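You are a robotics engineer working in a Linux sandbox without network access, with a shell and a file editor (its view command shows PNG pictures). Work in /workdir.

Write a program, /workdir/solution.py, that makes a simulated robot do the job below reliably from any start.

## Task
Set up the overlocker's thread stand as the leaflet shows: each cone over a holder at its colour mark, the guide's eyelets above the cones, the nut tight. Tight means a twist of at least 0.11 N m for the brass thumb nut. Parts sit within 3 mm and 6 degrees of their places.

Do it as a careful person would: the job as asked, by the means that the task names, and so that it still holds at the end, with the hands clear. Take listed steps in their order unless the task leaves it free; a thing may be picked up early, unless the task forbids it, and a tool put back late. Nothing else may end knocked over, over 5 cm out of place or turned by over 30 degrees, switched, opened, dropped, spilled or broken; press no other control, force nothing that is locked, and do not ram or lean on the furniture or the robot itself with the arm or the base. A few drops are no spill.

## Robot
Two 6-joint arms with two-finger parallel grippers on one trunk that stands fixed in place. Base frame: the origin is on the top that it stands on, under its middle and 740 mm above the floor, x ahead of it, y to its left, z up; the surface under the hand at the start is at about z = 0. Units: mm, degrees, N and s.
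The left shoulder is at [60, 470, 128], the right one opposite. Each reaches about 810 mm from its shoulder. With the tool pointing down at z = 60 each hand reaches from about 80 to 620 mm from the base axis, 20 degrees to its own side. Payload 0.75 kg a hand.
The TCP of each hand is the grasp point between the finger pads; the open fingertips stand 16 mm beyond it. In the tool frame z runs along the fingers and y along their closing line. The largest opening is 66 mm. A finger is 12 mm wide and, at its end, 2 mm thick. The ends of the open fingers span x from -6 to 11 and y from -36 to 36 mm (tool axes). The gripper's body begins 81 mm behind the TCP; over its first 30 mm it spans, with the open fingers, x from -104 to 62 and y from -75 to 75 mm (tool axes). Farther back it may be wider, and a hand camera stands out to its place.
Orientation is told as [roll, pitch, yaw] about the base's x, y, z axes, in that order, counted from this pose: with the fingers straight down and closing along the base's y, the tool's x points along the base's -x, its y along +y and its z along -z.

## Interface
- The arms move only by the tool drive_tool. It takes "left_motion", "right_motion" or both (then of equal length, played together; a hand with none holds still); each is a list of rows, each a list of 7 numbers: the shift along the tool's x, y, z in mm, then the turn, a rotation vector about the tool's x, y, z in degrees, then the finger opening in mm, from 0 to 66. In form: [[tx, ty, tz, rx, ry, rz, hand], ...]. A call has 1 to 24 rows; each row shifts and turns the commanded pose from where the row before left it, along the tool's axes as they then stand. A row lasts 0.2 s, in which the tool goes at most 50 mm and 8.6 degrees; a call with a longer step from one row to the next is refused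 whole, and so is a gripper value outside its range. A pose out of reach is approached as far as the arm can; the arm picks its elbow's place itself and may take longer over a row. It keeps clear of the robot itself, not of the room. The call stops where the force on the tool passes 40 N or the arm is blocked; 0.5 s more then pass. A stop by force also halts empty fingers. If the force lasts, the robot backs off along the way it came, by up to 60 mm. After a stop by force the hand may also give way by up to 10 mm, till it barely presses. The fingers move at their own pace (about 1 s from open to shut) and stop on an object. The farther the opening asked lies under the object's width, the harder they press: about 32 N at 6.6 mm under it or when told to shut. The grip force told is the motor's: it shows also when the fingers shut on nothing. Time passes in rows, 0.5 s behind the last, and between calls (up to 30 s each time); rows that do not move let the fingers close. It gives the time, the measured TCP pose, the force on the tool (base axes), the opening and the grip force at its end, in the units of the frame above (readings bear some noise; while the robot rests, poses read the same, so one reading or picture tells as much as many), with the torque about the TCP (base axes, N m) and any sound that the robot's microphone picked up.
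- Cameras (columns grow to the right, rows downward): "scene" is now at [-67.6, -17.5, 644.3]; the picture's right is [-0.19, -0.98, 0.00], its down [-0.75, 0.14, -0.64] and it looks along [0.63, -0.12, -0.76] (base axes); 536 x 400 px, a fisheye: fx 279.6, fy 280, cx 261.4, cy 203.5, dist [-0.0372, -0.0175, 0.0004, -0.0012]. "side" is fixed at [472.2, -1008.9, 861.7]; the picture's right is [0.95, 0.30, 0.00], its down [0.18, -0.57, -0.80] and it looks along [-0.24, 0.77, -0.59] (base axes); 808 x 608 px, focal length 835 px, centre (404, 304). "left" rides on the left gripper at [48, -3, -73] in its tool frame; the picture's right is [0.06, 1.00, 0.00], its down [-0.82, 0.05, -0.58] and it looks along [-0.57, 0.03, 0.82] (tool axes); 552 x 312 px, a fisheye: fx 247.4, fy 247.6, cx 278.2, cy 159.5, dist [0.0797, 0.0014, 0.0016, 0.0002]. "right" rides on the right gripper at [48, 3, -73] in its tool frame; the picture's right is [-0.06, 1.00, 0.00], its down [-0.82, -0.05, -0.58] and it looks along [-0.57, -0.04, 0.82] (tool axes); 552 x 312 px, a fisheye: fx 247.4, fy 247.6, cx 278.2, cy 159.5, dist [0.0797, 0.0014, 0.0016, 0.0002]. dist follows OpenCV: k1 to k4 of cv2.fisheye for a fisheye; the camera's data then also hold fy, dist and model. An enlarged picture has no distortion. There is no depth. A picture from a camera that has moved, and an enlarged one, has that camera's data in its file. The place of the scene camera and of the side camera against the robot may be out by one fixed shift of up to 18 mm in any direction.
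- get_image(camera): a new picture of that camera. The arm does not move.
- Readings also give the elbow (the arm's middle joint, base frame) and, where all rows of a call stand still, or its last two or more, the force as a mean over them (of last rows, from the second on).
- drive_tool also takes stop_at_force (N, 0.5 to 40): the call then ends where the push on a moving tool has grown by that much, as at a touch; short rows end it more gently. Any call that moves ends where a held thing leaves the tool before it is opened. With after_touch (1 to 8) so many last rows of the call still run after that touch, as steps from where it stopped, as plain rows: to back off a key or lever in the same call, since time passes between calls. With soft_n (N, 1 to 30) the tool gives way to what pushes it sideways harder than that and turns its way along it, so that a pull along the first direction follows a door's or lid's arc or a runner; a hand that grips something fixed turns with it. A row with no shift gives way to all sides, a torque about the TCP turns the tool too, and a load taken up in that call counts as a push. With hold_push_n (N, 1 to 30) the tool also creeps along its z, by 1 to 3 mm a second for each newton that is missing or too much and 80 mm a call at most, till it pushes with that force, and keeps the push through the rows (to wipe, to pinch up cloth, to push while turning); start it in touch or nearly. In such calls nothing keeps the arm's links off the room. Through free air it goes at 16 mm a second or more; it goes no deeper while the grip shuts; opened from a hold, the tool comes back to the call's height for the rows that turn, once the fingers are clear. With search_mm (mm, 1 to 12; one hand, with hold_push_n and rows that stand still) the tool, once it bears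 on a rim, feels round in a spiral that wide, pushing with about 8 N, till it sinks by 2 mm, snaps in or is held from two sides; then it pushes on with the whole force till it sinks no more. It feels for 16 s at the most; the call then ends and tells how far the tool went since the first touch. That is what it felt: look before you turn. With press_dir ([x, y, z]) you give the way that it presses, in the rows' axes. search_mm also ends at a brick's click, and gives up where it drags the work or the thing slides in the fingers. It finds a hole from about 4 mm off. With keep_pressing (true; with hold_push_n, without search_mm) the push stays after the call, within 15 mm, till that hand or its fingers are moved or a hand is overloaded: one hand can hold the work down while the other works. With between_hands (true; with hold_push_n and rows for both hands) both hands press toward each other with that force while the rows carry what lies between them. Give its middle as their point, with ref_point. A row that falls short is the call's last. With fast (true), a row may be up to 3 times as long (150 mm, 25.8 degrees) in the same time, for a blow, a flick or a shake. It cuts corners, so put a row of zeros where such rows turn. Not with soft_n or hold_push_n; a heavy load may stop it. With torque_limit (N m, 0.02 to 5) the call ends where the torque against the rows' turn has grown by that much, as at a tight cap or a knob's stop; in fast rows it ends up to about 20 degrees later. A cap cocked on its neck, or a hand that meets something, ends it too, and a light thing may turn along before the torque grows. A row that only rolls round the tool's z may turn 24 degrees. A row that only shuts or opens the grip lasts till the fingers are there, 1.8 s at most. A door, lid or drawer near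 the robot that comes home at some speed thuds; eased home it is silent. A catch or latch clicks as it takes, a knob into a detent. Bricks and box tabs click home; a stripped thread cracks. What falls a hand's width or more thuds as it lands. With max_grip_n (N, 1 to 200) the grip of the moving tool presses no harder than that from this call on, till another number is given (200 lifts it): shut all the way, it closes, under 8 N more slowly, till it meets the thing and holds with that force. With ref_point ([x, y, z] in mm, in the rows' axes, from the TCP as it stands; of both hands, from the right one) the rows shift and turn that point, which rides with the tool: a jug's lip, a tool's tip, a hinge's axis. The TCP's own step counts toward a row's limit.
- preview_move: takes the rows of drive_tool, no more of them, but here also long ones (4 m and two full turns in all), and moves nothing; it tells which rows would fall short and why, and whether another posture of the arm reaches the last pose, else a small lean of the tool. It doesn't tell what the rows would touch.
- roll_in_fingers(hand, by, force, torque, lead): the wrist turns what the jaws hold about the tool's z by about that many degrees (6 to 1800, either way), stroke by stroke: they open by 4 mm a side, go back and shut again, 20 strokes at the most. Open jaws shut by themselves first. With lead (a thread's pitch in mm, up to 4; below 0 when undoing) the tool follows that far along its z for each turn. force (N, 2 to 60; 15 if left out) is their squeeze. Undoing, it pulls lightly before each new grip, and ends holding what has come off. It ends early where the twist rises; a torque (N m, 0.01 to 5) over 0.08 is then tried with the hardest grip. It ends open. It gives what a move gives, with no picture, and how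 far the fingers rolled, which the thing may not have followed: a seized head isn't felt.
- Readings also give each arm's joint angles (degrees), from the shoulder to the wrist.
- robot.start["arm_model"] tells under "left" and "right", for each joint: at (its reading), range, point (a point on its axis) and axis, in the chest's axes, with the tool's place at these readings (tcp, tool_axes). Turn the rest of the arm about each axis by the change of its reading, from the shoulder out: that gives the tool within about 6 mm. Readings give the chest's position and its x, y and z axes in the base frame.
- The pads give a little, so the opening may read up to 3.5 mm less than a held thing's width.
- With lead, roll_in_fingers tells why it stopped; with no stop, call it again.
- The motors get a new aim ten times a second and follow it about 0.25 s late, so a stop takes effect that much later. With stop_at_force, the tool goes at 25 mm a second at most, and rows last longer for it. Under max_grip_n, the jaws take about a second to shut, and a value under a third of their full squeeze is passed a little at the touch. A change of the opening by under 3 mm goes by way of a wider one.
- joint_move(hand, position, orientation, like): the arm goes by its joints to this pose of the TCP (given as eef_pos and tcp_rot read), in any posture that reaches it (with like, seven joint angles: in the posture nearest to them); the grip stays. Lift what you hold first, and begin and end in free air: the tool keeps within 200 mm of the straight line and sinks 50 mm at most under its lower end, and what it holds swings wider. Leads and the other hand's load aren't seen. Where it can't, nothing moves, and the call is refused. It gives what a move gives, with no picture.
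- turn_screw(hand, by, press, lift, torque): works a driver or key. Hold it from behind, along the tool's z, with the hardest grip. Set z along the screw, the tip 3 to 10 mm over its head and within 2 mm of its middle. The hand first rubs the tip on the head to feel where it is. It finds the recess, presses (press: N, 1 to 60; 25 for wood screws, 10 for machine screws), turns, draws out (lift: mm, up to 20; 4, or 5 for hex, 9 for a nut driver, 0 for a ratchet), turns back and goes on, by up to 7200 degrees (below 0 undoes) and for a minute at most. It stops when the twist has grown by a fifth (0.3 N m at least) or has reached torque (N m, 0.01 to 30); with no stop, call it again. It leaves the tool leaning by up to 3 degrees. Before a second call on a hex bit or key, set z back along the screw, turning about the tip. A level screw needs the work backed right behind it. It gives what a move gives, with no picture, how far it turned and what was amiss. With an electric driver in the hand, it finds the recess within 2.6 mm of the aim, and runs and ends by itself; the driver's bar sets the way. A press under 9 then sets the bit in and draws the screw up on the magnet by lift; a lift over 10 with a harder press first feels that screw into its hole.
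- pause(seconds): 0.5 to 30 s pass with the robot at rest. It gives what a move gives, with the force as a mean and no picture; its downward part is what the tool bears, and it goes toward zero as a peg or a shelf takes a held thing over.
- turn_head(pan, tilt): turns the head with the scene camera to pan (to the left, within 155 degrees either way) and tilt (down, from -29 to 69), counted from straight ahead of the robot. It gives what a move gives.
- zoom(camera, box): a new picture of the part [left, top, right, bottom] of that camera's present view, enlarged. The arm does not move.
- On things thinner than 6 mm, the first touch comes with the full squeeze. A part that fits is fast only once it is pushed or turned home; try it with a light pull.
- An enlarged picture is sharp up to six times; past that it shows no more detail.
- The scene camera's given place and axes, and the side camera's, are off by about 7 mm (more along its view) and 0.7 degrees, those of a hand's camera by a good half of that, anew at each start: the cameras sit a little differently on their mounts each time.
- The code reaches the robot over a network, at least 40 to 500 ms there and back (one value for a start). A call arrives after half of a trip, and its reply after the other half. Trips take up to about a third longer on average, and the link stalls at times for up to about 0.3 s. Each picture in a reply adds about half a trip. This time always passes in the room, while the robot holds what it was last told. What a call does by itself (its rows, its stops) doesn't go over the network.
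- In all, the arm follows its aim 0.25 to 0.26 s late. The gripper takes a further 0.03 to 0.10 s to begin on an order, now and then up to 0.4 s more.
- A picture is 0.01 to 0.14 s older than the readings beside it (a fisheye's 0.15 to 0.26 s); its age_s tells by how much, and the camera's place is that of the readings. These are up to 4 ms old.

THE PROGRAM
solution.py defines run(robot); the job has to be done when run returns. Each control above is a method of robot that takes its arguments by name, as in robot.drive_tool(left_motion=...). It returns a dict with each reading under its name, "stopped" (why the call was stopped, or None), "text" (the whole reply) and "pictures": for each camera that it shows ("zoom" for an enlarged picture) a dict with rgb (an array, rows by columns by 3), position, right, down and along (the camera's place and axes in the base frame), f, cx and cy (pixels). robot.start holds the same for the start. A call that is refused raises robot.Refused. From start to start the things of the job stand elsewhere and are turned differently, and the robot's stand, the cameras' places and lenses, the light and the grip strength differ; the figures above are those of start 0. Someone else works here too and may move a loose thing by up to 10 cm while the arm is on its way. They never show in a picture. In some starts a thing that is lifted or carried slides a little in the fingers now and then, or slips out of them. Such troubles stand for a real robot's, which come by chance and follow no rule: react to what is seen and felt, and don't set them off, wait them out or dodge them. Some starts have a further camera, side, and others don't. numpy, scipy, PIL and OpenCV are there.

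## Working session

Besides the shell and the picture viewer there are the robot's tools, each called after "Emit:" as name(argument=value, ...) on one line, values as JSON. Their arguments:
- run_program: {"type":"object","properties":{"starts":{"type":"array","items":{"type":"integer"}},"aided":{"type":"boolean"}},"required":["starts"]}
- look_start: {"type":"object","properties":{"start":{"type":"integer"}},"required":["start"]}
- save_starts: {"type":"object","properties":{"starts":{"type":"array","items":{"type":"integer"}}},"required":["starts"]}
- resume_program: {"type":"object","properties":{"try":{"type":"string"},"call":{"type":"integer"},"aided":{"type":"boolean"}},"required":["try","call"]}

Start 0 reads:
time: 0.0
left_eef_pos: [365.9, 306.7, 244.0]
left_tcp_rot: [0.4, 0.5, 0.0]
left_ft_force: [1.6, -0.5, 0.5]
left_torque: [0.0, -0.01, -0.02]
left_opening: 66.0
left_finger_force: 0.1
left_joint angles: [28.1, -2.0, 0.0, 89.3, -0.1, 93.2, 28.0]
left_elbow: [103.0, 447.0, 430.1]
right_eef_pos: [289.4, -25.0, 241.4]
right_tcp_rot: [-0.7, 0.4, 0.1]
right_ft_force: [-0.1, 0.1, -0.5]
right_torque: [0.03, 0.01, 0.01]
right_opening: 66.0
right_finger_force: 0.0
right_joint angles: [62.7, 35.2, 0.0, 34.8, 0.0, 110.8, 62.6]
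right_elbow: [162.0, -273.0, 339.3]
chest position: [0.1, 0.2, 128.1]
chest axes: [[1.0, 0.0, 0.0], [0.0, 1.0, 0.0], [0.0, 0.0, 1.0]]
head pan, tilt: [-10.7, 49.9]
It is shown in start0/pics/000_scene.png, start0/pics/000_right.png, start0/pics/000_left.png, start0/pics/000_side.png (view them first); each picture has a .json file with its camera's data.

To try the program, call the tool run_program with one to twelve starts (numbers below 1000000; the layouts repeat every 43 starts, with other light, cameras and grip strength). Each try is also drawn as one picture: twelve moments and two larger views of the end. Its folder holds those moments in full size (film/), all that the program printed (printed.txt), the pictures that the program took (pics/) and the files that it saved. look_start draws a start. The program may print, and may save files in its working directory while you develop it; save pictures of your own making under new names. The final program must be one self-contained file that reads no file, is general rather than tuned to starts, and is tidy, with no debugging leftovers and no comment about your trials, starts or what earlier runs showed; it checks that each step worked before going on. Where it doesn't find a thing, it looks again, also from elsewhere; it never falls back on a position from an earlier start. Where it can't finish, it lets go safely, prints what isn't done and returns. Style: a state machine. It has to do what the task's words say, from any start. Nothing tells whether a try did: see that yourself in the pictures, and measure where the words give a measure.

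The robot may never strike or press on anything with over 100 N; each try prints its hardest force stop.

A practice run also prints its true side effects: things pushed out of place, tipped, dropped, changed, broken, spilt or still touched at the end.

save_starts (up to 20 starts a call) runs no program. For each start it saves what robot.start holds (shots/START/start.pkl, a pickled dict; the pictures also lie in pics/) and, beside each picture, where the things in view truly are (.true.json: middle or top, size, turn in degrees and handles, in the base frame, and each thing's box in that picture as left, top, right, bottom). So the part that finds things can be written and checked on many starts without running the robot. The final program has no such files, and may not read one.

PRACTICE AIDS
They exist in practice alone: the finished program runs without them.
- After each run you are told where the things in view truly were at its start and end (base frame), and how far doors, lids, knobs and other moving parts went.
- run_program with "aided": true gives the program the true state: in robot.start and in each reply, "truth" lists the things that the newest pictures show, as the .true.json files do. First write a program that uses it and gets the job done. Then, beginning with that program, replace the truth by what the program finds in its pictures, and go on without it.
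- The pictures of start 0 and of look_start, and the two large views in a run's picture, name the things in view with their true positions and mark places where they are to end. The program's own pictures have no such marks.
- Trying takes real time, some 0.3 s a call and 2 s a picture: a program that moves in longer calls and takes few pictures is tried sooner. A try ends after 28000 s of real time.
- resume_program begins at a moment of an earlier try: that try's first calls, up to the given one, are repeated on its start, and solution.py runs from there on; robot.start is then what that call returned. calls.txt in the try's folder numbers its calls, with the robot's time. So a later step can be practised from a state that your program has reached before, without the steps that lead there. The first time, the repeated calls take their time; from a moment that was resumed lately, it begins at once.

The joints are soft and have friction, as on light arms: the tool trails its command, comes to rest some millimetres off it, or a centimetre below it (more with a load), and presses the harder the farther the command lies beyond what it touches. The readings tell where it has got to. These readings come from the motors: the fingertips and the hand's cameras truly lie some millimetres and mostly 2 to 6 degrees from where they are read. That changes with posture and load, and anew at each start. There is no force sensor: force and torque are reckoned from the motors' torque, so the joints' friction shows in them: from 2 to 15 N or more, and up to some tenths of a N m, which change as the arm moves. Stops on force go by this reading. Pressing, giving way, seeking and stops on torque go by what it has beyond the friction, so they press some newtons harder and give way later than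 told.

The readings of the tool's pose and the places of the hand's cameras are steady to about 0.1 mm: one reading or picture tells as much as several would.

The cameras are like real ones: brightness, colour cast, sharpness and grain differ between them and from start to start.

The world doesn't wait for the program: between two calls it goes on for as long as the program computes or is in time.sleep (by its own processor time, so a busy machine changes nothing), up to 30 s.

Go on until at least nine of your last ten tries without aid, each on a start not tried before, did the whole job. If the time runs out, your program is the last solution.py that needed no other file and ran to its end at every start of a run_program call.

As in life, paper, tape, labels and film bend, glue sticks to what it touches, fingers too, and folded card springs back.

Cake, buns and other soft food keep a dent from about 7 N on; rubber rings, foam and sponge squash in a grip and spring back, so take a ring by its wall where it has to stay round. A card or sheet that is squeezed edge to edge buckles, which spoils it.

```bash
cd /workdir; ls -laR . | head -60; nproc; free -g; python3 -c "import cv2, numpy, scipy; print(cv2.__version__, numpy.__version__, scipy.__version__)"
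```

```text
.:
total 16
drwxr-xr-x  4 agent agent 4096 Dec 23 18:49 .
drwxr-xr-x 22 root  root  4096 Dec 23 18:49 ..
drwxr-xr-x  2 agent agent 4096 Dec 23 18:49 pics
drwxr-xr-x  3 agent agent 4096 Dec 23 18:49 start0

./pics:
total 8
drwxr-xr-x 2 agent agent 4096 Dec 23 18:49 .
drwxr-xr-x 4 agent agent 4096 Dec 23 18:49 ..

./start0:
total 12
drwxr-xr-x 3 agent agent 4096 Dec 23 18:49 .
drwxr-xr-x 4 agent agent 4096 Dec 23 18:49 ..
drwxr-xr-x 2 agent agent 4096 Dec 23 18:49 pics

./start0/pics:
total 1496
drwxr-xr-x 2 agent agent   4096 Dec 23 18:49 .
drwxr-xr-x 3 agent agent   4096 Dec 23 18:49 ..
-rw-r--r-- 1 agent agent    268 Jan  1  1970 000_left.json
-rw-r--r-- 1 agent agent 270818 Jan  1  1970 000_left.png
-rw-r--r-- 1 agent agent    271 Jan  1  1970 000_right.json
-rw-r--r-- 1 agent agent 221147 Jan  1  1970 000_right.png
-rw-r--r-- 1 agent agent    274 Jan  1  1970 000_scene.json
-rw-r--r-- 1 agent agent 290521 Jan  1  1970 000_scene.png
-rw-r--r-- 1 agent agent    193 Jan  1  1970 000_side.json
-rw-r--r-- 1 agent agent 718771 Jan  1  1970 000_side.png
2
               total        used        free      shared  buff/cache   available
Mem:               3           0           3           0           0           3
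Swap:              0           0           0
4.12.0 2.3.5 1.16.1
```

View /workdir/start0/pics/000_scene.png

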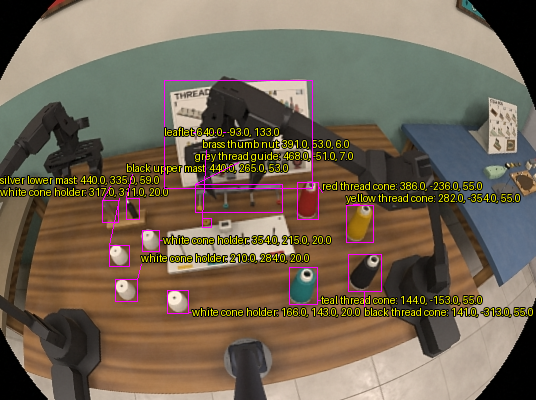

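View /workdir/start0/pics/000_side.png

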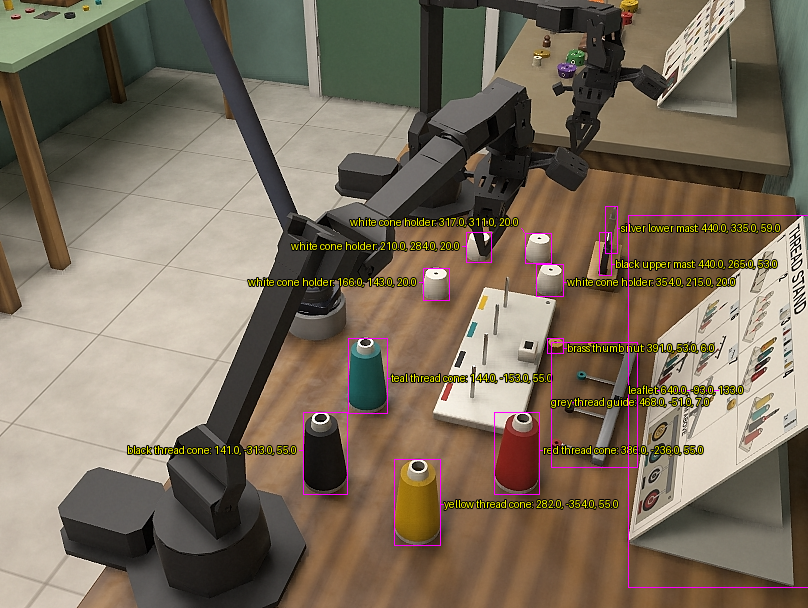

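View /workdir/start0/pics/000_right.png

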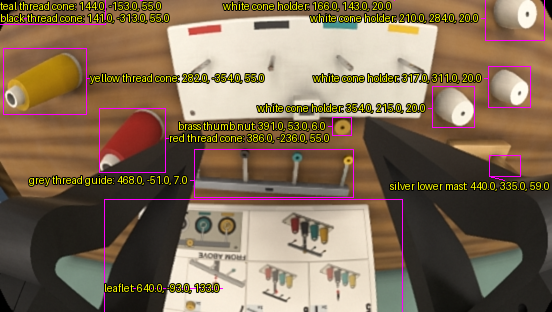

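View /workdir/start0/pics/000_left.png

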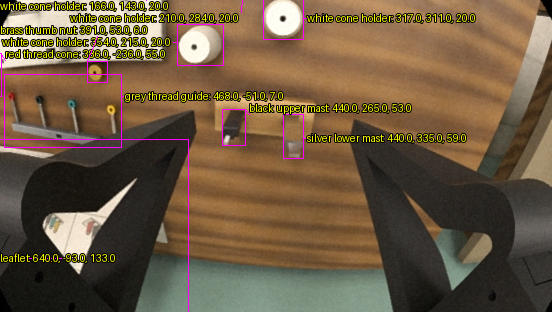

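Emit:
save_starts(starts=[0,1,2,3,4,5,6,7,8,9,10,11,12,13,14,15,16,17,18,19])

```text
shots/0: start.pkl, pics/000_scene.true.json, pics/000_right.true.json, pics/000_left.true.json, pics/000_side.true.json
shots/1: start.pkl, pics/000_scene.true.json, pics/000_right.true.json, pics/000_left.true.json, pics/000_side.true.json
shots/2: start.pkl, pics/000_scene.true.json, pics/000_right.true.json, pics/000_left.true.json, pics/000_side.true.json
shots/3: start.pkl, pics/000_scene.true.json, pics/000_right.true.json, pics/000_left.true.json, pics/000_side.true.json
shots/4: start.pkl, pics/000_scene.true.json, pics/000_right.true.json, pics/000_left.true.json, pics/000_side.true.json
shots/5: start.pkl, pics/000_scene.true.json, pics/000_right.true.json, pics/000_left.true.json, pics/000_side.true.json
shots/6: start.pkl, pics/000_scene.true.json, pics/000_right.true.json, pics/000_left.true.json, pics/000_side.true.json
shots/7: start.pkl, pics/000_scene.true.json, pics/000_right.true.json, pics/000_left.true.json, pics/000_side.true.json
shots/8: start.pkl, pics/000_scene.true.json, pics/000_right.true.json, pics/000_left.true.json, pics/000_side.true.json
shots/9: start.pkl, pics/000_scene.true.json, pics/000_right.true.json, pics/000_left.true.json, pics/000_side.true.json
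shots/10: start.pkl, pics/000_scene.true.json, pics/000_right.true.json, pics/000_left.true.json, pics/000_side.true.json
shots/11: start.pkl, pics/000_scene.true.json, pics/000_right.true.json, pics/000_left.true.json, pics/000_side.true.json
shots/12: start.pkl, pics/000_scene.true.json, pics/000_right.true.json, pics/000_left.true.json, pics/000_side.true.json
shots/13: start.pkl, pics/000_scene.true.json, pics/000_right.true.json, pics/000_left.true.json, pics/000_side.true.json
shots/14: start.pkl, pics/000_scene.true.json, pics/000_right.true.json, pics/000_left.true.json, pics/000_side.true.json
shots/15: start.pkl, pics/000_scene.true.json, pics/000_right.true.json, pics/000_left.true.json, pics/000_side.true.json
shots/16: start.pkl, pics/000_scene.true.json, pics/000_right.true.json, pics/000_left.true.json, pics/000_side.true.json
shots/17: start.pkl, pics/000_scene.true.json, pics/000_right.true.json, pics/000_left.true.json, pics/000_side.true.json
shots/18: start.pkl, pics/000_scene.true.json, pics/000_right.true.json, pics/000_left.true.json, pics/000_side.true.json
shots/19: start.pkl, pics/000_scene.true.json, pics/000_right.true.json, pics/000_left.true.json, pics/000_side.true.json
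```

```bash
cd /workdir; cat start0/pics/*.json; ls -R shots | head -40
```

```text
{"position": [318.3, 305.1, 317.4], "right": [-0.0594, 0.9982, 0.0081], "down": [0.8211, 0.0443, 0.569], "along": [0.5677, 0.0404, -0.8222], "f": 247.4, "cx": 278.2, "cy": 159.5, "fy": 247.6, "dist": [0.0797, 0.0014, 0.0016, 0.0002], "model": "fisheye", "age_s": 0.23}{"position": [242.4, -20.4, 315.2], "right": [0.059, 0.9982, -0.0116], "down": [0.8201, -0.0419, 0.5707], "along": [0.5692, -0.0433, -0.8211], "f": 247.4, "cx": 278.2, "cy": 159.5, "fy": 247.6, "dist": [0.0797, 0.0014, 0.0016, 0.0002], "model": "fisheye", "age_s": 0.193}{"position": [-67.6, -17.5, 644.3], "right": [-0.1854, -0.9827, 0.0], "down": [-0.7515, 0.1418, -0.6444], "along": [0.6332, -0.1195, -0.7647], "f": 279.6, "cx": 261.4, "cy": 203.5, "fy": 280.0, "dist": [-0.0372, -0.0175, 0.0004, -0.0012], "model": "fisheye", "age_s": 0.176}{"position": [472.2, -1008.9, 861.7], "right": [0.9525, 0.3047, 0.0], "down": [0.1811, -0.5661, -0.8042], "along": [-0.245, 0.766, -0.5944], "f": 835.2, "cx": 404.0, "cy": 304.0, "age_s": 0.09}shots:
0
1
10
11
12
13
14
15
16
17
18
19
2
3
4
5
6
7
8
9

shots/0:
pics
start.pkl

shots/0/pics:
000_left.json
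000_left.png
000_left.true.json
000_right.json
000_right.png
000_right.true.json
000_scene.json
000_scene.png
000_scene.true.json
000_side.json
000_side.png
000_side.true.json
```

```bash
cd /workdir; cat shots/0/pics/000_scene.true.json; echo; cat shots/0/pics/000_right.true.json; echo; python3 -c "
import pickle
d=pickle.load(open('shots/0/start.pkl','rb'))
for k,v in d.items():
    if k=='pictures':
        for c,p in v.items(): print(c,{kk:(vv if kk!='rgb' else vv.shape) for kk,vv in p.items()})
    else: print(k,':',v)
"
```

```text
{"time_s": 0.0, "things": [{"name": "white cone holder", "centre": [166.0, 143.0, 20.0], "size": [46.0, 46.0, 40.0], "yaw": 92.0, "tilt": 0, "foot_top_z": [0.0, 40.0], "box": [167, 290, 188, 313]}, {"name": "white cone holder", "centre": [210.0, 284.0, 20.0], "size": [46.0, 46.0, 40.0], "yaw": -92.0, "tilt": 0, "foot_top_z": [0.0, 40.0], "box": [115, 279, 137, 301]}, {"name": "white cone holder", "centre": [354.0, 215.0, 20.0], "size": [46.0, 46.0, 40.0], "yaw": -85.0, "tilt": 0, "foot_top_z": [0.0, 40.0], "box": [142, 230, 159, 251]}, {"name": "white cone holder", "centre": [317.0, 311.0, 20.0], "size": [46.0, 46.0, 40.0], "yaw": 98.0, "tilt": 0, "foot_top_z": [0.0, 40.0], "box": [109, 245, 129, 266]}, {"name": "yellow thread cone", "centre": [282.0, -354.0, 55.0], "size": [58.0, 55.0, 110.0], "yaw": 110.0, "tilt": 0, "foot_top_z": [0.0, 110.0], "box": [346, 205, 373, 242]}, {"name": "teal thread cone", "centre": [144.0, -153.0, 55.0], "size": [58.0, 55.0, 110.0], "yaw": 39.0, "tilt": 0, "foot_top_z": [0.0, 110.0], "box": [289, 267, 317, 304]}, {"name": "black thread cone", "centre": [141.0, -313.0, 55.0], "size": [58.0, 55.0, 110.0], "yaw": -139.0, "tilt": 0, "foot_top_z": [0.0, 110.0], "box": [348, 254, 381, 291]}, {"name": "red thread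 cone", "centre": [386.0, -236.0, 55.0], "size": [58.0, 55.0, 110.0], "yaw": -101.0, "tilt": 0, "foot_top_z": [0.0, 110.0], "box": [297, 182, 318, 219]}, {"name": "silver lower mast", "centre": [440.0, 335.0, 59.0], "size": [18.0, 12.0, 110.0], "yaw": -90.0, "tilt": 0, "foot_top_z": [4.0, 114.0], "box": [102, 200, 118, 222]}, {"name": "black upper mast", "centre": [440.0, 265.0, 53.0], "size": [18.0, 12.0, 99.0], "yaw": -90.0, "tilt": 0, "foot_top_z": [4.0, 103.0], "box": [126, 198, 139, 219]}, {"name": "grey thread guide", "centre": [468.0, -51.0, 7.0], "size": [260.0, 75.0, 14.0], "yaw": -95.0, "tilt": 0, "foot_top_z": [0.0, 14.0], "box": [195, 184, 282, 212]}, {"name": "brass thumb nut", "centre": [391.0, 53.0, 6.0], "size": [24.0, 23.0, 12.0], "yaw": -176.0, "tilt": 0, "foot_top_z": [0.0, 12.0], "box": [202, 218, 211, 227]}, {"name": "leaflet", "centre": [640.0, -93.0, 133.0], "size": [420.0, 193.0, 265.0], "yaw": -91.0, "tilt": 0, "foot_top_z": [0.0, 265.0], "box": [164, 80, 312, 188]}]}
{"time_s": 0.0, "things": [{"name": "white cone holder", "centre": [166.0, 143.0, 20.0], "size": [46.0, 46.0, 40.0], "yaw": 92.0, "tilt": 0, "foot_top_z": [0.0, 40.0], "box": [398, -76, 468, -13]}, {"name": "white cone holder", "centre": [210.0, 284.0, 20.0], "size": [46.0, 46.0, 40.0], "yaw": -92.0, "tilt": 0, "foot_top_z": [0.0, 40.0], "box": [485, -16, 544, 40]}, {"name": "white cone holder", "centre": [354.0, 215.0, 20.0], "size": [46.0, 46.0, 40.0], "yaw": -85.0, "tilt": 0, "foot_top_z": [0.0, 40.0], "box": [432, 86, 474, 127]}, {"name": "white cone holder", "centre": [317.0, 311.0, 20.0], "size": [46.0, 46.0, 40.0], "yaw": 98.0, "tilt": 0, "foot_top_z": [0.0, 40.0], "box": [488, 66, 530, 107]}, {"name": "yellow thread cone", "centre": [282.0, -354.0, 55.0], "size": [58.0, 55.0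, 110.0], "yaw": 110.0, "tilt": 0, "foot_top_z": [0.0, 110.0], "box": [3, 48, 86, 114]}, {"name": "teal thread cone", "centre": [144.0, -153.0, 55.0], "size": [58.0, 55.0, 110.0], "yaw": 39.0, "tilt": 0, "foot_top_z": [0.0, 110.0], "box": [77, -125, 208, -14]}, {"name": "black thread cone", "centre": [141.0, -313.0, 55.0], "size": [58.0, 55.0, 110.0], "yaw": -139.0, "tilt": 0, "foot_top_z": [0.0, 110.0], "box": [-15, -92, 105, 24]}, {"name": "red thread cone", "centre": [386.0, -236.0, 55.0], "size": [58.0, 55.0, 110.0], "yaw": -101.0, "tilt": 0, "foot_top_z": [0.0, 110.0], "box": [99, 108, 165, 172]}, {"name": "silver lower mast", "centre": [440.0, 335.0, 59.0], "size": [18.0, 12.0, 110.0], "yaw": -90.0, "tilt": 0, "foot_top_z": [4.0, 114.0], "box": [489, 155, 520, 176]}, {"name": "black upper mast", "centre": [440.0, 265.0, 53.0], "size": [18.0, 12.0, 99.0], "yaw": -90.0, "tilt": 0, "foot_top_z": [4.0, 103.0]}, {"name": "grey thread guide", "centre": [468.0, -51.0, 7.0], "size": [260.0, 75.0, 14.0], "yaw": -95.0, "tilt": 0, "foot_top_z": [0.0, 14.0], "box": [194, 149, 353, 197]}, {"name": "brass thumb nut", "centre": [391.0, 53.0, 6.0], "size": [24.0, 23.0, 12.0], "yaw": -176.0, "tilt": 0, "foot_top_z": [0.0, 12.0], "box": [332, 117, 351, 135]}, {"name": "leaflet", "centre": [640.0, -93.0, 133.0], "size": [420.0, 193.0, 265.0], "yaw": -91.0, "tilt": 0, "foot_top_z": [0.0, 265.0], "box": [104, 199, 402, 383]}]}
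stopped : None
text : time: 0.0
left_eef_pos: [365.9, 306.7, 244.0]
left_tcp_rot: [0.4, 0.5, 0.0]
left_ft_force: [1.6, -0.5, 0.5]
left_torque: [0.0, -0.01, -0.02]
left_opening: 66.0
left_finger_force: 0.1
left_joint angles: [28.1, -2.0, 0.0, 89.3, -0.1, 93.2, 28.0]
left_elbow: [103.0, 447.0, 430.1]
right_eef_pos: [289.4, -25.0, 241.4]
right_tcp_rot: [-0.7, 0.4, 0.1]
right_ft_force: [-0.1, 0.1, -0.5]
right_torque: [0.03, 0.01, 0.01]
right_opening: 66.0
right_finger_force: 0.0
right_joint angles: [62.7, 35.2, 0.0, 34.8, 0.0, 110.8, 62.6]
right_elbow: [162.0, -273.0, 339.3]
chest position: [0.1, 0.2, 128.1]
chest axes: [[1.0, 0.0, 0.0], [0.0, 1.0, 0.0], [0.0, 0.0, 1.0]]
head pan, tilt: [-10.7, 49.9]
time : 0.0
left_eef_pos : [365.9, 306.7, 244.0]
left_tcp_rot : [0.4, 0.5, 0.0]
left_ft_force : [1.6, -0.5, 0.5]
left_torque : [0.0, -0.01, -0.02]
left_opening : 66.0
left_finger_force : 0.1
left_joint angles : [28.1, -2.0, 0.0, 89.3, -0.1, 93.2, 28.0]
left_elbow : [103.0, 447.0, 430.1]
right_eef_pos : [289.4, -25.0, 241.4]
right_tcp_rot : [-0.7, 0.4, 0.1]
right_ft_force : [-0.1, 0.1, -0.5]
right_torque : [0.03, 0.01, 0.01]
right_opening : 66.0
right_finger_force : 0.0
right_joint angles : [62.7, 35.2, 0.0, 34.8, 0.0, 110.8, 62.6]
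right_elbow : [162.0, -273.0, 339.3]
chest position : [0.1, 0.2, 128.1]
chest axes : [[1.0, 0.0, 0.0], [0.0, 1.0, 0.0], [0.0, 0.0, 1.0]]
head pan, tilt : [-10.7, 49.9]
scene {'position': array([-67.6, -17.5, 644.3]), 'right': array([-0.1854, -0.9827,  0.    ]), 'down': array([-0.7515,  0.1418, -0.6444]), 'along': array([ 0.6332, -0.1195, -0.7647]), 'f': 279.6, 'cx': 261.4, 'cy': 203.5, 'fy': 280.0, 'dist': array([-0.0372, -0.0175,  0.0004, -0.0012]), 'model': 'fisheye', 'age_s': 0.176, 'rgb': (400, 536, 3)}
right {'position': array([242.4, -20.4, 315.2]), 'right': array([ 0.059 ,  0.9982, -0.0116]), 'down': array([ 0.8201, -0.0419,  0.5707]), 'along': array([ 0.5692, -0.0433, -0.8211]), 'f': 247.4, 'cx': 278.2, 'cy': 159.5, 'fy': 247.6, 'dist': array([0.0797, 0.0014, 0.0016, 0.0002]), 'model': 'fisheye', 'age_s': 0.193, 'rgb': (312, 552, 3)}
left {'position': array([318.3, 305.1, 317.4]), 'right': array([-0.0594,  0.9982,  0.0081]), 'down': array([0.8211, 0.0443, 0.569 ]), 'along': array([ 0.5677,  0.0404, -0.8222]), 'f': 247.4, 'cx': 278.2, 'cy': 159.5, 'fy': 247.6, 'dist': array([0.0797, 0.0014, 0.0016, 0.0002]), 'model': 'fisheye', 'age_s': 0.23, 'rgb': (312, 552, 3)}
side {'position': array([  472.2, -1008.9,   861.7]), 'right': array([0.9525, 0.3047, 0.    ]), 'down': array([ 0.1811, -0.5661, -0.8042]), 'along': array([-0.245 ,  0.766 , -0.5944]), 'f': 835.2, 'cx': 404.0, 'cy': 304.0, 'age_s': 0.09, 'rgb': (608, 808, 3)}
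arm_model : {'left': {'at': [28.09, -1.96, 0.0, 89.33, -0.07, 93.25, 28.02], 'range': [[-175.0, 175.0], [-104.0, 70.0], [0.0, 0.0], [2.0, 178.0], [-175.0, 175.0], [-105.0, 126.0], [-175.0, 175.0]], 'point': [[60.0, 470.0, -48.0], [60.0, 470.0, 0.0], [60.0, 470.0, 0.0], [103.5, 446.8, 301.9], [279.7, 352.7, 311.0], [367.9, 305.7, 315.6], [366.9, 306.3, 210.9]], 'axis': [[0.0, 0.0, -1.0], [0.4708, 0.8822, 0.0], [0.0, 0.0, 0.0], [0.4708, 0.8822, 0.0], [-0.8813, 0.4703, -0.0458], [0.4708, 0.8822, 0.0012], [0.009, -0.0061, 0.9999]], 'slides': [False, False, False, False, False, False, False], 'tcp': [366.1, 306.9, 115.9], 'tool_axes': [[-1.0, 0.0003, 0.0082], [0.0003, 1.0, 0.0061], [-0.0082, 0.0061, -0.9999]]}, 'right': {'at': [62.75, 35.22, 0.0, 34.81, 0.02, 110.82, 62.64], 'range': [[-175.0, 175.0], [-104.0, 70.0], [0.0, 0.0], [2.0, 178.0], [-175.0, 175.0], [-105.0, 126.0], [-175.0, 175.0]], 'point': [[60.0, -470.0, -48.0], [60.0, -470.0, 0.0], [60.0, -470.0, 0.0], [161.5, -272.9, 210.8], [247.6, -105.8, 279.1], [290.6, -22.3, 313.2], [289.9, -23.6, 208.5]], 'axis': [[0.0, 0.0, 1.0], [-0.889, 0.4579, 0.0], [0.0, 0.0, 0.0], [-0.889, 0.4579, 0.0], [0.4304, 0.8355, 0.3415], [-0.8891, 0.4578, 0.0004], [-0.0071, -0.0131, -0.9999]], 'slides': [False, False, False, False, False, False, False], 'tcp': [289.3, -24.9, 113.5], 'tool_axes': [[-1.0, -0.0011, 0.0064], [-0.0012, 0.9999, -0.0131], [-0.0063, -0.0131, -0.9999]]}}
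```

Emit:
save_starts(starts=[20,21,22,23,24,25,26,27,28,29])

```text
shots/20: start.pkl, pics/000_scene.true.json, pics/000_right.true.json, pics/000_left.true.json, pics/000_side.true.json
shots/21: start.pkl, pics/000_scene.true.json, pics/000_right.true.json, pics/000_left.true.json, pics/000_side.true.json
shots/22: start.pkl, pics/000_scene.true.json, pics/000_right.true.json, pics/000_left.true.json, pics/000_side.true.json
shots/23: start.pkl, pics/000_scene.true.json, pics/000_right.true.json, pics/000_left.true.json, pics/000_side.true.json
shots/24: start.pkl, pics/000_scene.true.json, pics/000_right.true.json, pics/000_left.true.json, pics/000_side.true.json
shots/25: start.pkl, pics/000_scene.true.json, pics/000_right.true.json, pics/000_left.true.json, pics/000_side.true.json
shots/26: start.pkl, pics/000_scene.true.json, pics/000_right.true.json, pics/000_left.true.json, pics/000_side.true.json
shots/27: start.pkl, pics/000_scene.true.json, pics/000_right.true.json, pics/000_left.true.json, pics/000_side.true.json
shots/28: start.pkl, pics/000_scene.true.json, pics/000_right.true.json, pics/000_left.true.json, pics/000_side.true.json
shots/29: start.pkl, pics/000_scene.true.json, pics/000_right.true.json, pics/000_left.true.json, pics/000_side.true.json
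```

```bash
cd /workdir; cat > mont.py <<'E'
import sys, cv2, numpy as np
def mont(files, out, cols=3, scale=1.0, labels=None):
    ims=[cv2.imread(f) if isinstance(f,str) else f for f in files]
    ims=[cv2.resize(i,None,fx=scale,fy=scale,interpolation=cv2.INTER_AREA if scale<1 else cv2.INTER_CUBIC) for i in ims]
    h=max(i.shape[0] for i in ims); w=max(i.shape[1] for i in ims)
    rows=(len(ims)+cols-1)//cols
    M=np.zeros((rows*h,cols*w,3),np.uint8)
    for k,i in enumerate(ims):
        r,c=divmod(k,cols); M[r*h:r*h+i.shape[0],c*w:c*w+i.shape[1]]=i
        lab=labels[k] if labels else (files[k][-28:] if isinstance(files[k],str) else str(k))
        cv2.putText(M,lab,(c*w+3,r*h+12),0,0.4,(0,255,255),1)
    cv2.imwrite(out,M)
if __name__=='__main__':
    mont(sys.argv[4:],sys.argv[1],int(sys.argv[2]),float(sys.argv[3]))
E
mkdir -p v; python3 mont.py v/a.png 3 1 shots/{1,2,3,4,5,6,7,8,9}/pics/000_scene.png
python3 - <<'E'
import json,pickle
for s in range(30):
    t=json.load(open(f'/workdir/shots/{s}/pics/000_scene.true.json'))['things']
    d=pickle.load(open(f'/workdir/shots/{s}/start.pkl','rb'))
    print(s, 'side' in d['pictures'], d['left_eef_pos'], d['right_eef_pos'], d['head pan, tilt'], d['pictures']['scene']['position'], d['arm_model']['left']['point'][1], d['chest position'])
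    print('   ', '; '.join(f"{x['name'].split()[0][:3]}{x['name'].split()[-1][:2]} {x['centre'][0]:.0f},{x['centre'][1]:.0f}" + (f"@{x['yaw']:.0f}" if 'mast' in x['name'] or 'guide' in x['name'] or 'leaf' in x['name'] else '') for x in t))
E
```

```text
0 True [365.9, 306.7, 244.0] [289.4, -25.0, 241.4] [-10.7, 49.9] [-67.6 -17.5 644.3] [60.0, 470.0, 0.0] [0.1, 0.2, 128.1]
    whiho 166,143; whiho 210,284; whiho 354,215; whiho 317,311; yelco 282,-354; teaco 144,-153; blaco 141,-313; redco 386,-236; silma 440,335@-90; blama 440,265@-90; gregu 468,-51@-95; branu 391,53; leale 640,-93@-91
1 True [331.8, 373.8, 305.9] [395.8, -470.1, 204.6] [-3.1, 68.8] [-94.7  -3.5 617.8] [60.0, 470.0, 0.0] [-0.1, -0.1, 128.0]
    whiho 99,261; whiho 198,223; whiho 320,272; whiho 240,372; yelco 454,-283; teaco 167,-191; blaco 369,-370; redco 264,-243; silma 440,335@-90; blama 440,265@-90; gregu 452,-13@-95; branu 432,188
2 True [316.1, 160.7, 272.8] [324.8, -141.2, 242.6] [-5.7, 67.2] [-92.2  -6.8 619.6] [60.0, 470.0, 0.0] [-0.1, 0.0, 128.0]
    whiho 308,127; whiho 311,236; whiho 385,115; whiho 402,332; yelco 466,-409; teaco 147,-311; blaco 357,-503; redco 293,-350; silma 440,235@-90; blama 440,165@-90; gregu 473,-158@-91; branu 457,63; leale 640,-15@-93
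3 True [361.5, 309.8, 244.3] [396.0, -469.5, 204.8] [-3.6, 53.3] [-70.7  -5.6 638.8] [60.0, 470.0, 0.0] [-0.1, 0.1, 127.9]
    whiho 121,232; whiho 157,352; whiho 201,169; whiho 206,281; yelco 259,-465; teaco 12,-240; blaco 100,-329; redco 230,-327; silma 290,285@-90; blama 290,215@-90; gregu 285,-96@-87; branu 264,118; leale 486,-110@-93
4 True [327.0, 137.2, 243.6] [309.2, -173.4, 274.1] [1.5, 68.8] [-94.6   1.7 617.8] [60.0, 470.0, 0.0] [0.1, 0.3, 128.0]
    whiho 144,35; whiho 248,172; whiho 317,218; whiho 176,261; yelco 401,-502; teaco 83,-279; blaco 188,-397; redco 257,-313; silma 440,235@-90; blama 440,165@-90; gregu 456,-125@-106; branu 414,100; leale 663,-90@-89
5 True [346.9, 313.2, 275.6] [395.8, -470.4, 204.5] [11.2, 56.2] [-76.2  16.6 634.4] [60.0, 470.0, 0.0] [0.0, -0.1, 127.8]
    whiho 113,281; whiho 235,441; whiho 240,300; whiho 321,328; yelco 390,-295; teaco 166,-210; blaco 209,-383; redco 272,-195; silma 440,385@-90; blama 440,315@-90; gregu 462,9@-86; branu 431,193; leale 638,68@-94
6 True [330.8, 256.4, 244.2] [396.2, -469.6, 239.3] [6.1, 49.2] [-65.7  10.1 645.5] [60.0, 470.0, 0.0] [0.1, 0.0, 128.0]
    whiho 110,209; whiho 0,239; whiho 216,203; whiho 146,316; yelco 427,-424; teaco 84,-236; blaco 193,-458; redco 202,-297; silma 340,285@-90; blama 340,215@-90; gregu 343,-92@-86; branu 346,136; leale 528,48@-96
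7 True [313.6, 445.9, 339.6] [396.0, -470.0, 205.2] [16.2, 61.1] [-85.   21.8 627.4] [60.0, 470.0, 0.0] [0.0, 0.0, 128.0]
    whiho 201,244; whiho 215,339; whiho 337,301; whiho 319,449; yelco 265,-274; teaco 189,-166; blaco 102,-241; redco 448,-202; silma 440,385@-90; blama 440,315@-90; gregu 472,41@-84; branu 501,233
8 True [320.7, 151.0, 243.8] [396.4, -469.5, 239.5] [-6.0, 41.6] [-57.  -10.9 658.7] [60.0, 470.0, 0.0] [-0.1, 0.0, 128.0]
    whiho 144,41; whiho 168,185; whiho 301,177; whiho 228,342; yelco 430,-345; teaco 131,-304; blaco 187,-402; redco 339,-346; silma 390,285@-90; blama 390,215@-90; gregu 434,-139@-93; branu 487,65; leale 620,-115@-91
9 True [337.2, 109.3, 242.0] [327.2, -135.3, 242.9] [-19.0, 68.8] [-98.2 -21.3 617.8] [60.0, 470.0, 0.0] [-0.1, -0.1, 128.0]
    whiho 156,155; whiho 55,205; whiho 380,77; whiho 299,234; yelco 289,-468; teaco 35,-281; blaco 202,-522; redco 204,-320; silma 390,235@-90; blama 390,165@-90; gregu 411,-154@-81; branu 412,19; leale 609,-60@-90
10 True [393.5, 393.0, 243.9] [396.0, -470.0, 204.7] [-13.8, 68.8] [-96.5 -15.6 617.8] [60.0, 470.0, 0.0] [-0.2, -0.0, 128.0]
    whiho 116,207; whiho 20,279; whiho 353,153; whiho 263,286; yelco 237,-304; teaco 48,-194; blaco 41,-295; redco 359,-270; silma 340,335@-90; blama 340,265@-90; gregu 348,-71@-82; branu 424,172; leale 519,-83@-90
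11 True [293.0, 299.0, 339.4] [289.9, -12.7, 241.9] [-10.5, 52.6] [-71.1 -16.4 639.9] [60.0, 470.0, 0.0] [-0.1, 0.1, 128.0]
    whiho 245,255; whiho 45,268; whiho 331,282; whiho 335,360; yelco 432,-394; teaco 139,-150; blaco 324,-370; redco 413,-258; silma 440,335@-90; blama 440,265@-90; gregu 442,-41@-94; branu 419,185; leale 630,-78@-93
12 True [332.9, 122.1, 243.0] [310.1, -171.9, 279.9] [-20.2, 35.4] [-57.6 -37.8 670. ] [60.0, 470.0, 0.0] [0.1, 0.0, 128.1]
    whiho 218,81; whiho 222,243; whiho 296,91; whiho 333,247; yelco 499,-539; teaco 217,-360; blaco 202,-509; redco 378,-431; silma 440,185@-90; blama 440,115@-90; gregu 449,-220@-82; branu 512,65; leale 633,-241@-87
13 True [340.5, 99.1, 241.5] [290.8, -202.7, 279.1] [-6.0, 64.5] [-87.9  -7.7 622.9] [60.0, 470.0, 0.0] [0.2, -0.0, 127.9]
    whiho 120,9; whiho 190,108; whiho 355,37; whiho 269,202; yelco 434,-452; teaco 167,-271; blaco 215,-308; redco 343,-368; silma 440,185@-90; blama 440,115@-90; gregu 460,-180@-86; branu 474,-5; leale 634,-160@-86
14 True [285.5, 306.7, 350.9] [289.1, -25.4, 242.0] [-25.6, 68.3] [-100.2  -28.7  618.3] [60.0, 470.0, 0.0] [-0.1, -0.0, 128.2]
    whiho 158,231; whiho 243,288; whiho 323,251; whiho 346,355; yelco 440,-340; teaco 148,-186; blaco 95,-309; redco 466,-232; silma 440,335@-90; blama 440,265@-90; gregu 438,-37@-87; branu 527,227; leale 647,-93@-98
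15 True [286.6, 305.3, 328.7] [289.1, -23.9, 241.6] [6.0, 52.9] [-70.5   9.4 639.3] [60.0, 470.0, 0.0] [-0.1, 0.1, 128.0]
    whiho 232,222; whiho 208,307; whiho 334,244; whiho 363,318; yelco 286,-324; teaco 174,-163; blaco 113,-301; redco 426,-248; silma 440,335@-90; blama 440,265@-90; gregu 446,22@-89; branu 426,199; leale 623,-58@-95
16 True [278.1, 313.3, 336.5] [396.0, -469.9, 204.9] [-13.9, 63.7] [-88.3 -17.7 623.9] [60.0, 470.0, 0.0] [-0.1, -0.0, 128.0]
    whiho 188,221; whiho 118,307; whiho 269,369; whiho 348,422; yelco 320,-315; teaco 143,-56; blaco 174,-290; redco 409,-192; silma 440,435@-90; blama 440,365@-90; gregu 466,-11@-80; branu 436,174
17 True [316.3, 274.6, 337.2] [348.7, -62.7, 242.0] [-9.9, 64.9] [-89.1 -12.4 622.5] [60.0, 470.0, 0.0] [0.1, -0.0, 128.1]
    whiho 239,261; whiho 226,400; whiho 337,179; whiho 323,261; yelco 391,-409; teaco 182,-169; blaco 100,-329; redco 374,-295; silma 440,285@-90; blama 440,215@-90; gregu 451,-22@-94; branu 494,167; leale 650,-56@-96
18 True [344.3, 238.1, 243.4] [342.4, -92.5, 242.4] [-13.7, 68.8] [-96.4 -15.5 617.8] [60.0, 470.0, 0.0] [0.1, -0.0, 127.9]
    whiho 121,81; whiho 243,183; whiho 385,164; whiho 323,283; yelco 422,-407; teaco 159,-183; blaco 104,-300; redco 293,-337; silma 440,285@-90; blama 440,215@-90; gregu 470,-106@-95; branu 452,120; leale 636,-94@-90
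19 True [291.3, 368.5, 348.2] [395.8, -469.7, 204.4] [-2.5, 61.9] [-83.4  -3.3 626.3] [60.0, 470.0, 0.0] [0.0, -0.0, 128.1]
    whiho 218,300; whiho 229,455; whiho 354,365; whiho 355,456; yelco 305,-352; teaco 155,-111; blaco 163,-330; redco 304,-237; silma 440,385@-90; blama 440,315@-90; gregu 426,-16@-94; branu 292,320
20 True [303.4, 288.5, 275.5] [395.8, -470.0, 204.2] [-12.1, 66.4] [-92.2 -14.5 620.5] [60.0, 470.0, 0.0] [0.0, -0.0, 127.9]
    whiho 124,235; whiho 131,310; whiho 290,305; whiho 214,291; yelco 371,-356; teaco 30,-130; blaco 60,-251; redco 239,-281; silma 390,285@-90; blama 390,215@-90; gregu 392,-94@-92; branu 383,84; leale 586,11@-97
21 True [312.6, 279.1, 268.6] [289.1, -26.6, 266.0] [2.1, 68.8] [-94.7   2.3 617.7] [60.0, 470.0, 0.0] [0.1, 0.2, 128.1]
    whiho 167,176; whiho 11,185; whiho 168,267; whiho 206,355; yelco 412,-378; teaco 75,-135; blaco 118,-271; redco 247,-316; silma 340,285@-90; blama 340,215@-90; gregu 362,-98@-90; branu 334,108; leale 552,-39@-85
22 True [414.1, 359.3, 244.0] [284.8, -56.8, 283.1] [-4.3, 66.7] [-91.4  -5.2 620.1] [60.0, 470.0, 0.0] [0.2, -0.1, 128.0]
    whiho 182,159; whiho 266,327; whiho 294,190; whiho 366,287; yelco 271,-348; teaco 149,-103; blaco 38,-288; redco 403,-335; silma 440,285@-90; blama 440,215@-90; gregu 446,-103@-83; branu 449,117; leale 645,-140@-81
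23 True [327.1, 137.5, 284.7] [319.4, -155.2, 288.8] [-14.1, 63.8] [-88.6 -18.  623.8] [60.0, 470.0, 0.0] [0.0, -0.2, 128.0]
    whiho 176,67; whiho 222,287; whiho 213,182; whiho 310,169; yelco 445,-416; teaco 192,-86; blaco 190,-351; redco 183,-249; silma 440,285@-90; blama 440,215@-90; gregu 444,-31@-92; branu 515,43; leale 656,-65@-90
24 True [330.8, 125.5, 242.4] [265.7, -115.5, 289.5] [-3.1, 64.6] [-87.7  -3.8 622.7] [60.0, 470.0, 0.0] [-0.0, -0.1, 127.8]
    whiho 172,108; whiho 320,214; whiho 411,82; whiho 416,351; yelco 355,-443; teaco 204,-320; blaco 252,-513; redco 369,-346; silma 440,235@-90; blama 440,165@-90; gregu 463,-119@-93; branu 476,80; leale 657,-188@-93
25 True [291.8, 404.5, 344.6] [395.8, -469.8, 204.5] [-0.8, 63.6] [-85.9  -1.  624.1] [60.0, 470.0, 0.0] [-0.0, 0.0, 128.0]
    whiho 134,184; whiho 131,306; whiho 302,313; whiho 227,466; yelco 394,-294; teaco 139,-206; blaco 5,-264; redco 248,-227; silma 390,385@-90; blama 390,315@-90; gregu 406,-4@-89; branu 404,239
26 True [371.0, 400.3, 296.3] [289.7, -15.6, 241.5] [-21.9, 68.8] [-99.3 -24.5 617.8] [60.0, 470.0, 0.0] [-0.0, 0.1, 127.9]
    whiho 138,238; whiho 211,375; whiho 364,158; whiho 220,214; yelco 389,-421; teaco 73,-102; blaco 1,-294; redco 369,-323; silma 340,335@-90; blama 340,265@-90; gregu 340,-119@-90; branu 396,60; leale 541,19@-86
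27 True [341.7, 241.7, 243.4] [348.3, -68.4, 241.1] [-12.5, 47.5] [-65.3 -20.9 648.3] [60.0, 470.0, 0.0] [-0.0, -0.0, 128.1]
    whiho 232,241; whiho 149,341; whiho 431,165; whiho 333,310; yelco 448,-336; teaco 144,-236; blaco 356,-375; redco 305,-251; silma 440,335@-90; blama 440,265@-90; gregu 458,-93@-90; branu 450,101; leale 651,-23@-84
28 True [328.3, 332.0, 244.9] [289.2, -22.8, 242.8] [10.5, 68.8] [-95.7  11.9 617.8] [60.0, 470.0, 0.0] [0.0, 0.2, 128.0]
    whiho 192,236; whiho 199,407; whiho 363,242; whiho 329,340; yelco 287,-352; teaco 105,-82; blaco 66,-292; redco 338,-271; silma 440,335@-90; blama 440,265@-90; gregu 449,-56@107; branu 476,145; leale 657,-49@-89
29 True [300.8, 188.2, 299.0] [281.6, -70.2, 275.6] [7.1, 53.5] [-71.5  10.9 638.5] [60.0, 470.0, 0.0] [0.0, -0.1, 127.9]
    whiho 152,146; whiho 220,267; whiho 358,200; whiho 302,403; yelco 334,-412; teaco 171,-92; blaco 218,-427; redco 426,-346; silma 440,285@-90; blama 440,215@-90; gregu 442,-82@-90; branu 425,151; leale 653,-12@-86
```

View /workdir/v/a.png

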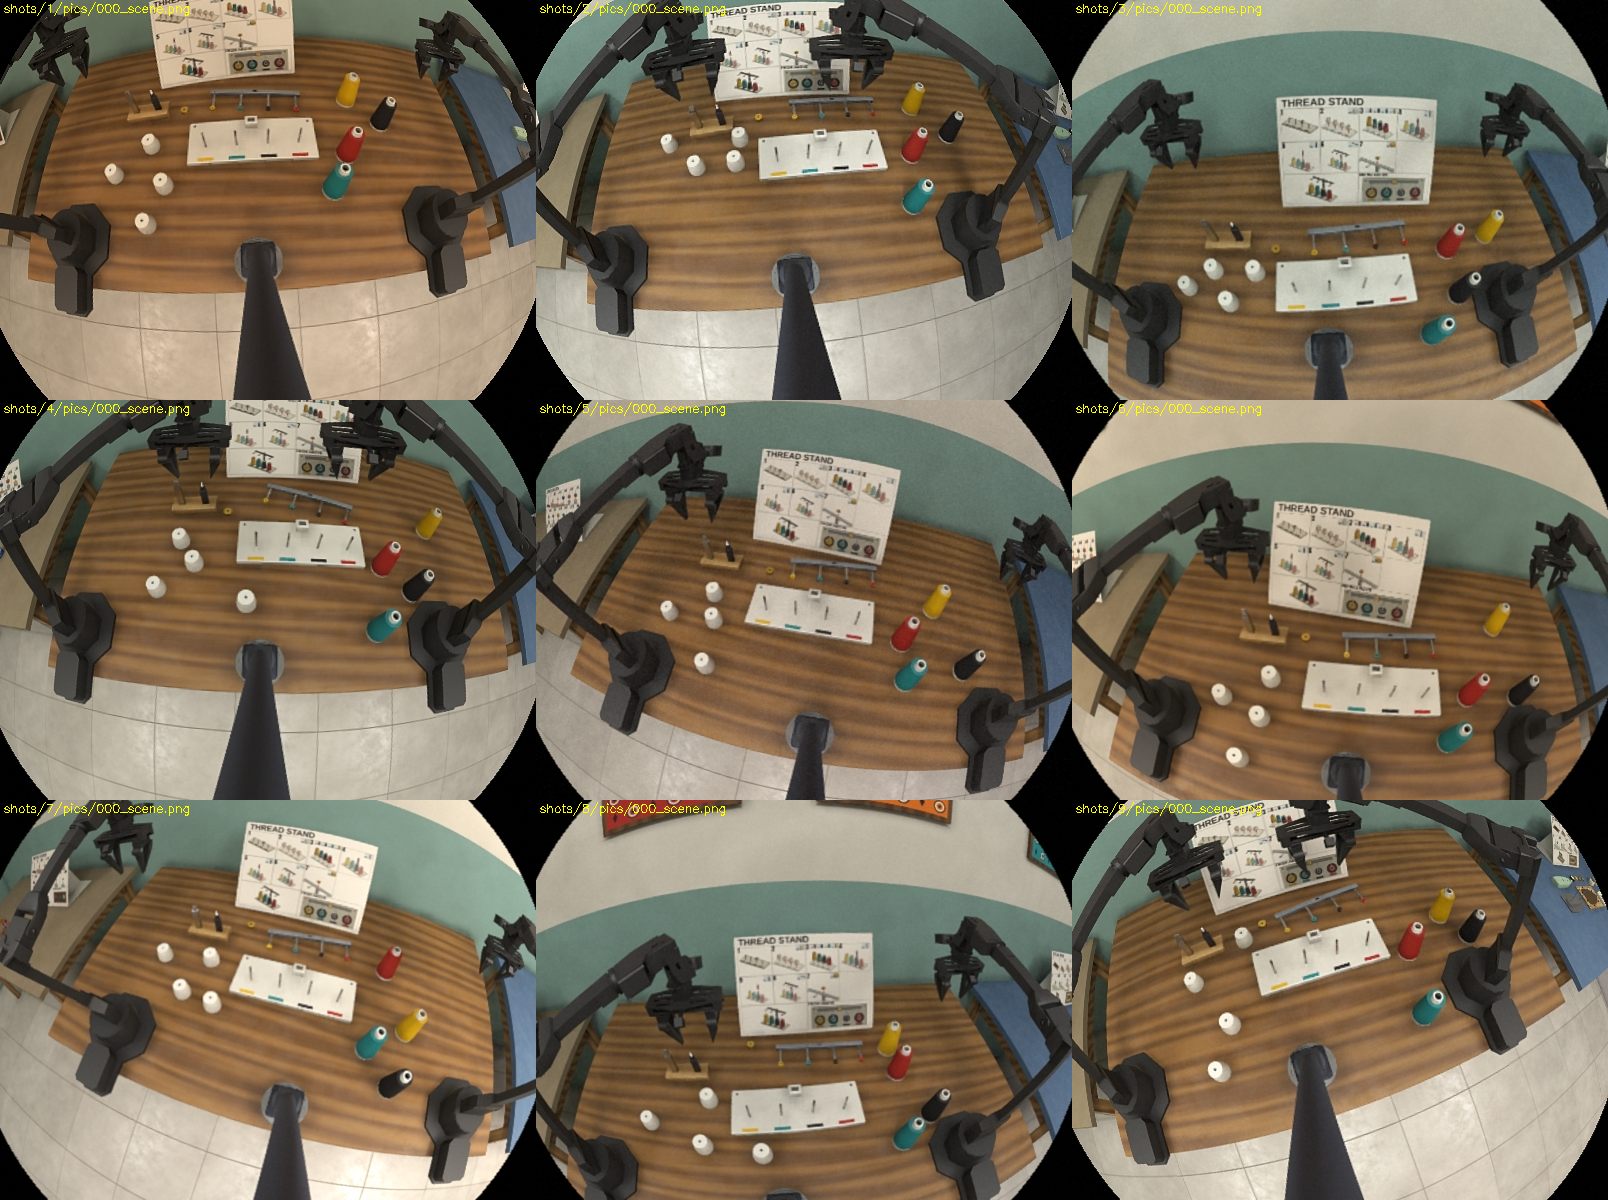

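```bash
cd /workdir; cat > solution.py <<'E'
def run(robot):
    for b in ([195,88,375,215],[203,108,290,145],[280,108,367,145],[203,138,290,175],[280,138,367,175],[203,170,290,207],[280,170,367,207],
              [195,215,355,320],[125,210,215,270],[230,212,345,265],[240,245,310,300],[100,250,200,320],[355,200,445,270]):
        r=robot.zoom(camera='scene',box=b)
        p=r['pictures']['zoom']; print(b,{k:(v if k!='rgb' else v.shape) for k,v in p.items()})
    print(r['text'])
E
```

```text
(no output)
```

Emit:
run_program(starts=[3], aided=true)

```text
start 3: the program ran to its end; ended at 4 s after 13 calls; force stops 0; side effects: none; picture: runs/003_start3/film.png
truly, at the start (base frame, mm): white cone holder middle [121.0, 232.0, 20.0], turned -30.0 degrees; white cone holder middle [157.0, 352.0, 20.0], turned 176.0 degrees; white cone holder middle [201.0, 169.0, 20.0], turned -170.0 degrees; white cone holder middle [206.0, 281.0, 20.0], turned -157.0 degrees; yellow thread cone middle [259.0, -465.0, 55.0], turned 140.0 degrees; teal thread cone middle [12.0, -240.0, 55.0], turned 50.0 degrees; black thread cone middle [100.0, -329.0, 55.0], turned -101.0 degrees; red thread cone middle [230.0, -327.0, 55.0], turned -64.0 degrees; silver lower mast middle [290.0, 285.0, 59.0], turned -90.0 degrees; black upper mast middle [290.0, 215.0, 53.0], turned -90.0 degrees; grey thread guide middle [285.0, -96.0, 7.0], turned -87.0 degrees; brass thumb nut middle [264.0, 118.0, 6.0], turned 81.0 degrees; leaflet middle [486.0, -110.0, 133.0], turned -93.0 degrees
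truly, at the end (base frame, mm): white cone holder middle [121.0, 232.0, 20.0], turned -30.0 degrees; white cone holder middle [157.0, 352.0, 20.0], turned 176.0 degrees; white cone holder middle [201.0, 169.0, 20.0], turned -170.0 degrees; white cone holder middle [206.0, 281.0, 20.0], turned -157.0 degrees; yellow thread cone middle [259.0, -465.0, 55.0], turned 140.0 degrees; teal thread cone middle [12.0, -240.0, 55.0], turned 50.0 degrees; black thread cone middle [100.0, -329.0, 55.0], turned -101.0 degrees; red thread cone middle [230.0, -327.0, 55.0], turned -64.0 degrees; silver lower mast middle [290.0, 285.0, 59.0], turned -90.0 degrees; black upper mast middle [290.0, 215.0, 53.0], turned -90.0 degrees; grey thread guide middle [285.0, -96.0, 7.0], turned -87.0 degrees; brass thumb nut middle [264.0, 118.0, 6.0], turned 81.0 degrees; leaflet middle [486.0, -110.0, 133.0], turned -93.0 degrees
'position': array([-70.7,  -5.6, 638.8]), 'right': array([-0.0627, -0.998 ,  0.    ]), 'down': array([-0.8003,  0.0502, -0.5975]), 'along': array([ 0.5963, -0.0374, -0.8019]), 'f': 1570.3, 'cx': -105.2, 'cy': 546.6, 'age_s': 0.243, 'rgb': (536, 536, 3)}
[203, 170, 290, 207] {'position': array([-70.7,  -5.6, 638.8]), 'right': array([-0.0627, -0.998 ,  0.    ]), 'down': array([-0.8003,  0.0502, -0.5975]), 'along': array([ 0.5963, -0.0374, -0.8019]), 'f': 1692.1, 'cx': 361.1, 'cy': 360.6, 'age_s': 0.252, 'rgb': (536, 536, 3)}
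[280, 170, 367, 207] {'position': array([-70.7,  -5.6, 638.8]), 'right': array([-0.0627, -0.998 ,  0.    ]), 'down': array([-0.8003,  0.0502, -0.5975]), 'along': array([ 0.5963, -0.0374, -0.8019]), 'f': 1600.2, 'cx': -106.5, 'cy': 359.1, 'age_s': 0.251, 'rgb': (536, 536, 3)}
[195, 215, 355, 320] {'position': array([-70.7,  -5.6, 638.8]), 'right': array([-0.0627, -0.998 ,  0.    ]), 'down': array([-0.8003,  0.0502, -0.5975]), 'along': array([ 0.5963, -0.0374, -0.8019]), 'f': 842.2, 'cx': 218.9, 'cy': 53.5, 'age_s': 0.253, 'rgb': (536, 536, 3)}
[125, 210, 215, 270] {'position': array([-70.7,  -5.6, 638.8]), 'right': array([-0.0627, -0.998 ,  0.    ]), 'down': array([-0.8003,  0.0502, -0.5975]), 'along': array([ 0.5963, -0.0374, -0.8019]), 'f': 1398.9, 'cx': 770.4, 'cy': 63.8, 'age_s': 0.236, 'rgb': (536, 536, 3)}
[230, 212, 345, 265] {'position': array([-70.7,  -5.6, 638.8]), 'right': array([-0.0627, -0.998 ,  0.    ]), 'down': array([-0.8003,  0.0502, -0.5975]), 'along': array([ 0.5963, -0.0374, -0.8019]), 'f': 1245.4, 'cx': 143.2, 'cy': 104.5, 'age_s': 0.248, 'rgb': (536, 536, 3)}
[240, 245, 310, 300] {'position': array([-70.7,  -5.6, 638.8]), 'right': array([-0.0627, -0.998 ,  0.    ]), 'down': array([-0.8003,  0.0502, -0.5975]), 'along': array([ 0.5963, -0.0374, -0.8019]), 'f': 1999.6, 'cx': 163.6, 'cy': -247.0, 'age_s': 0.25, 'rgb': (536, 536, 3)}
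[100, 250, 200, 320] {'position': array([-70.7,  -5.6, 638.8]), 'right': array([-0.0627, -0.998 ,  0.    ]), 'down': array([-0.8003,  0.0502, -0.5975]), 'along': array([ 0.5963, -0.0374, -0.8019]), 'f': 1073.7, 'cx': 778.7, 'cy': -104.5, 'age_s': 0.232, 'rgb': (536, 536, 3)}
[355, 200, 445, 270] {'position': array([-70.7,  -5.6, 638.8]), 'right': array([-0.0627, -0.998 ,  0.    ]), 'down': array([-0.8003,  0.0502, -0.5975]), 'along': array([ 0.5963, -0.0374, -0.8019]), 'f': 1147.1, 'cx': -401.3, 'cy': 107.0, 'age_s': 0.245, 'rgb': (536, 536, 3)}
4.10 times; it has an f, cx and cy of its own
```

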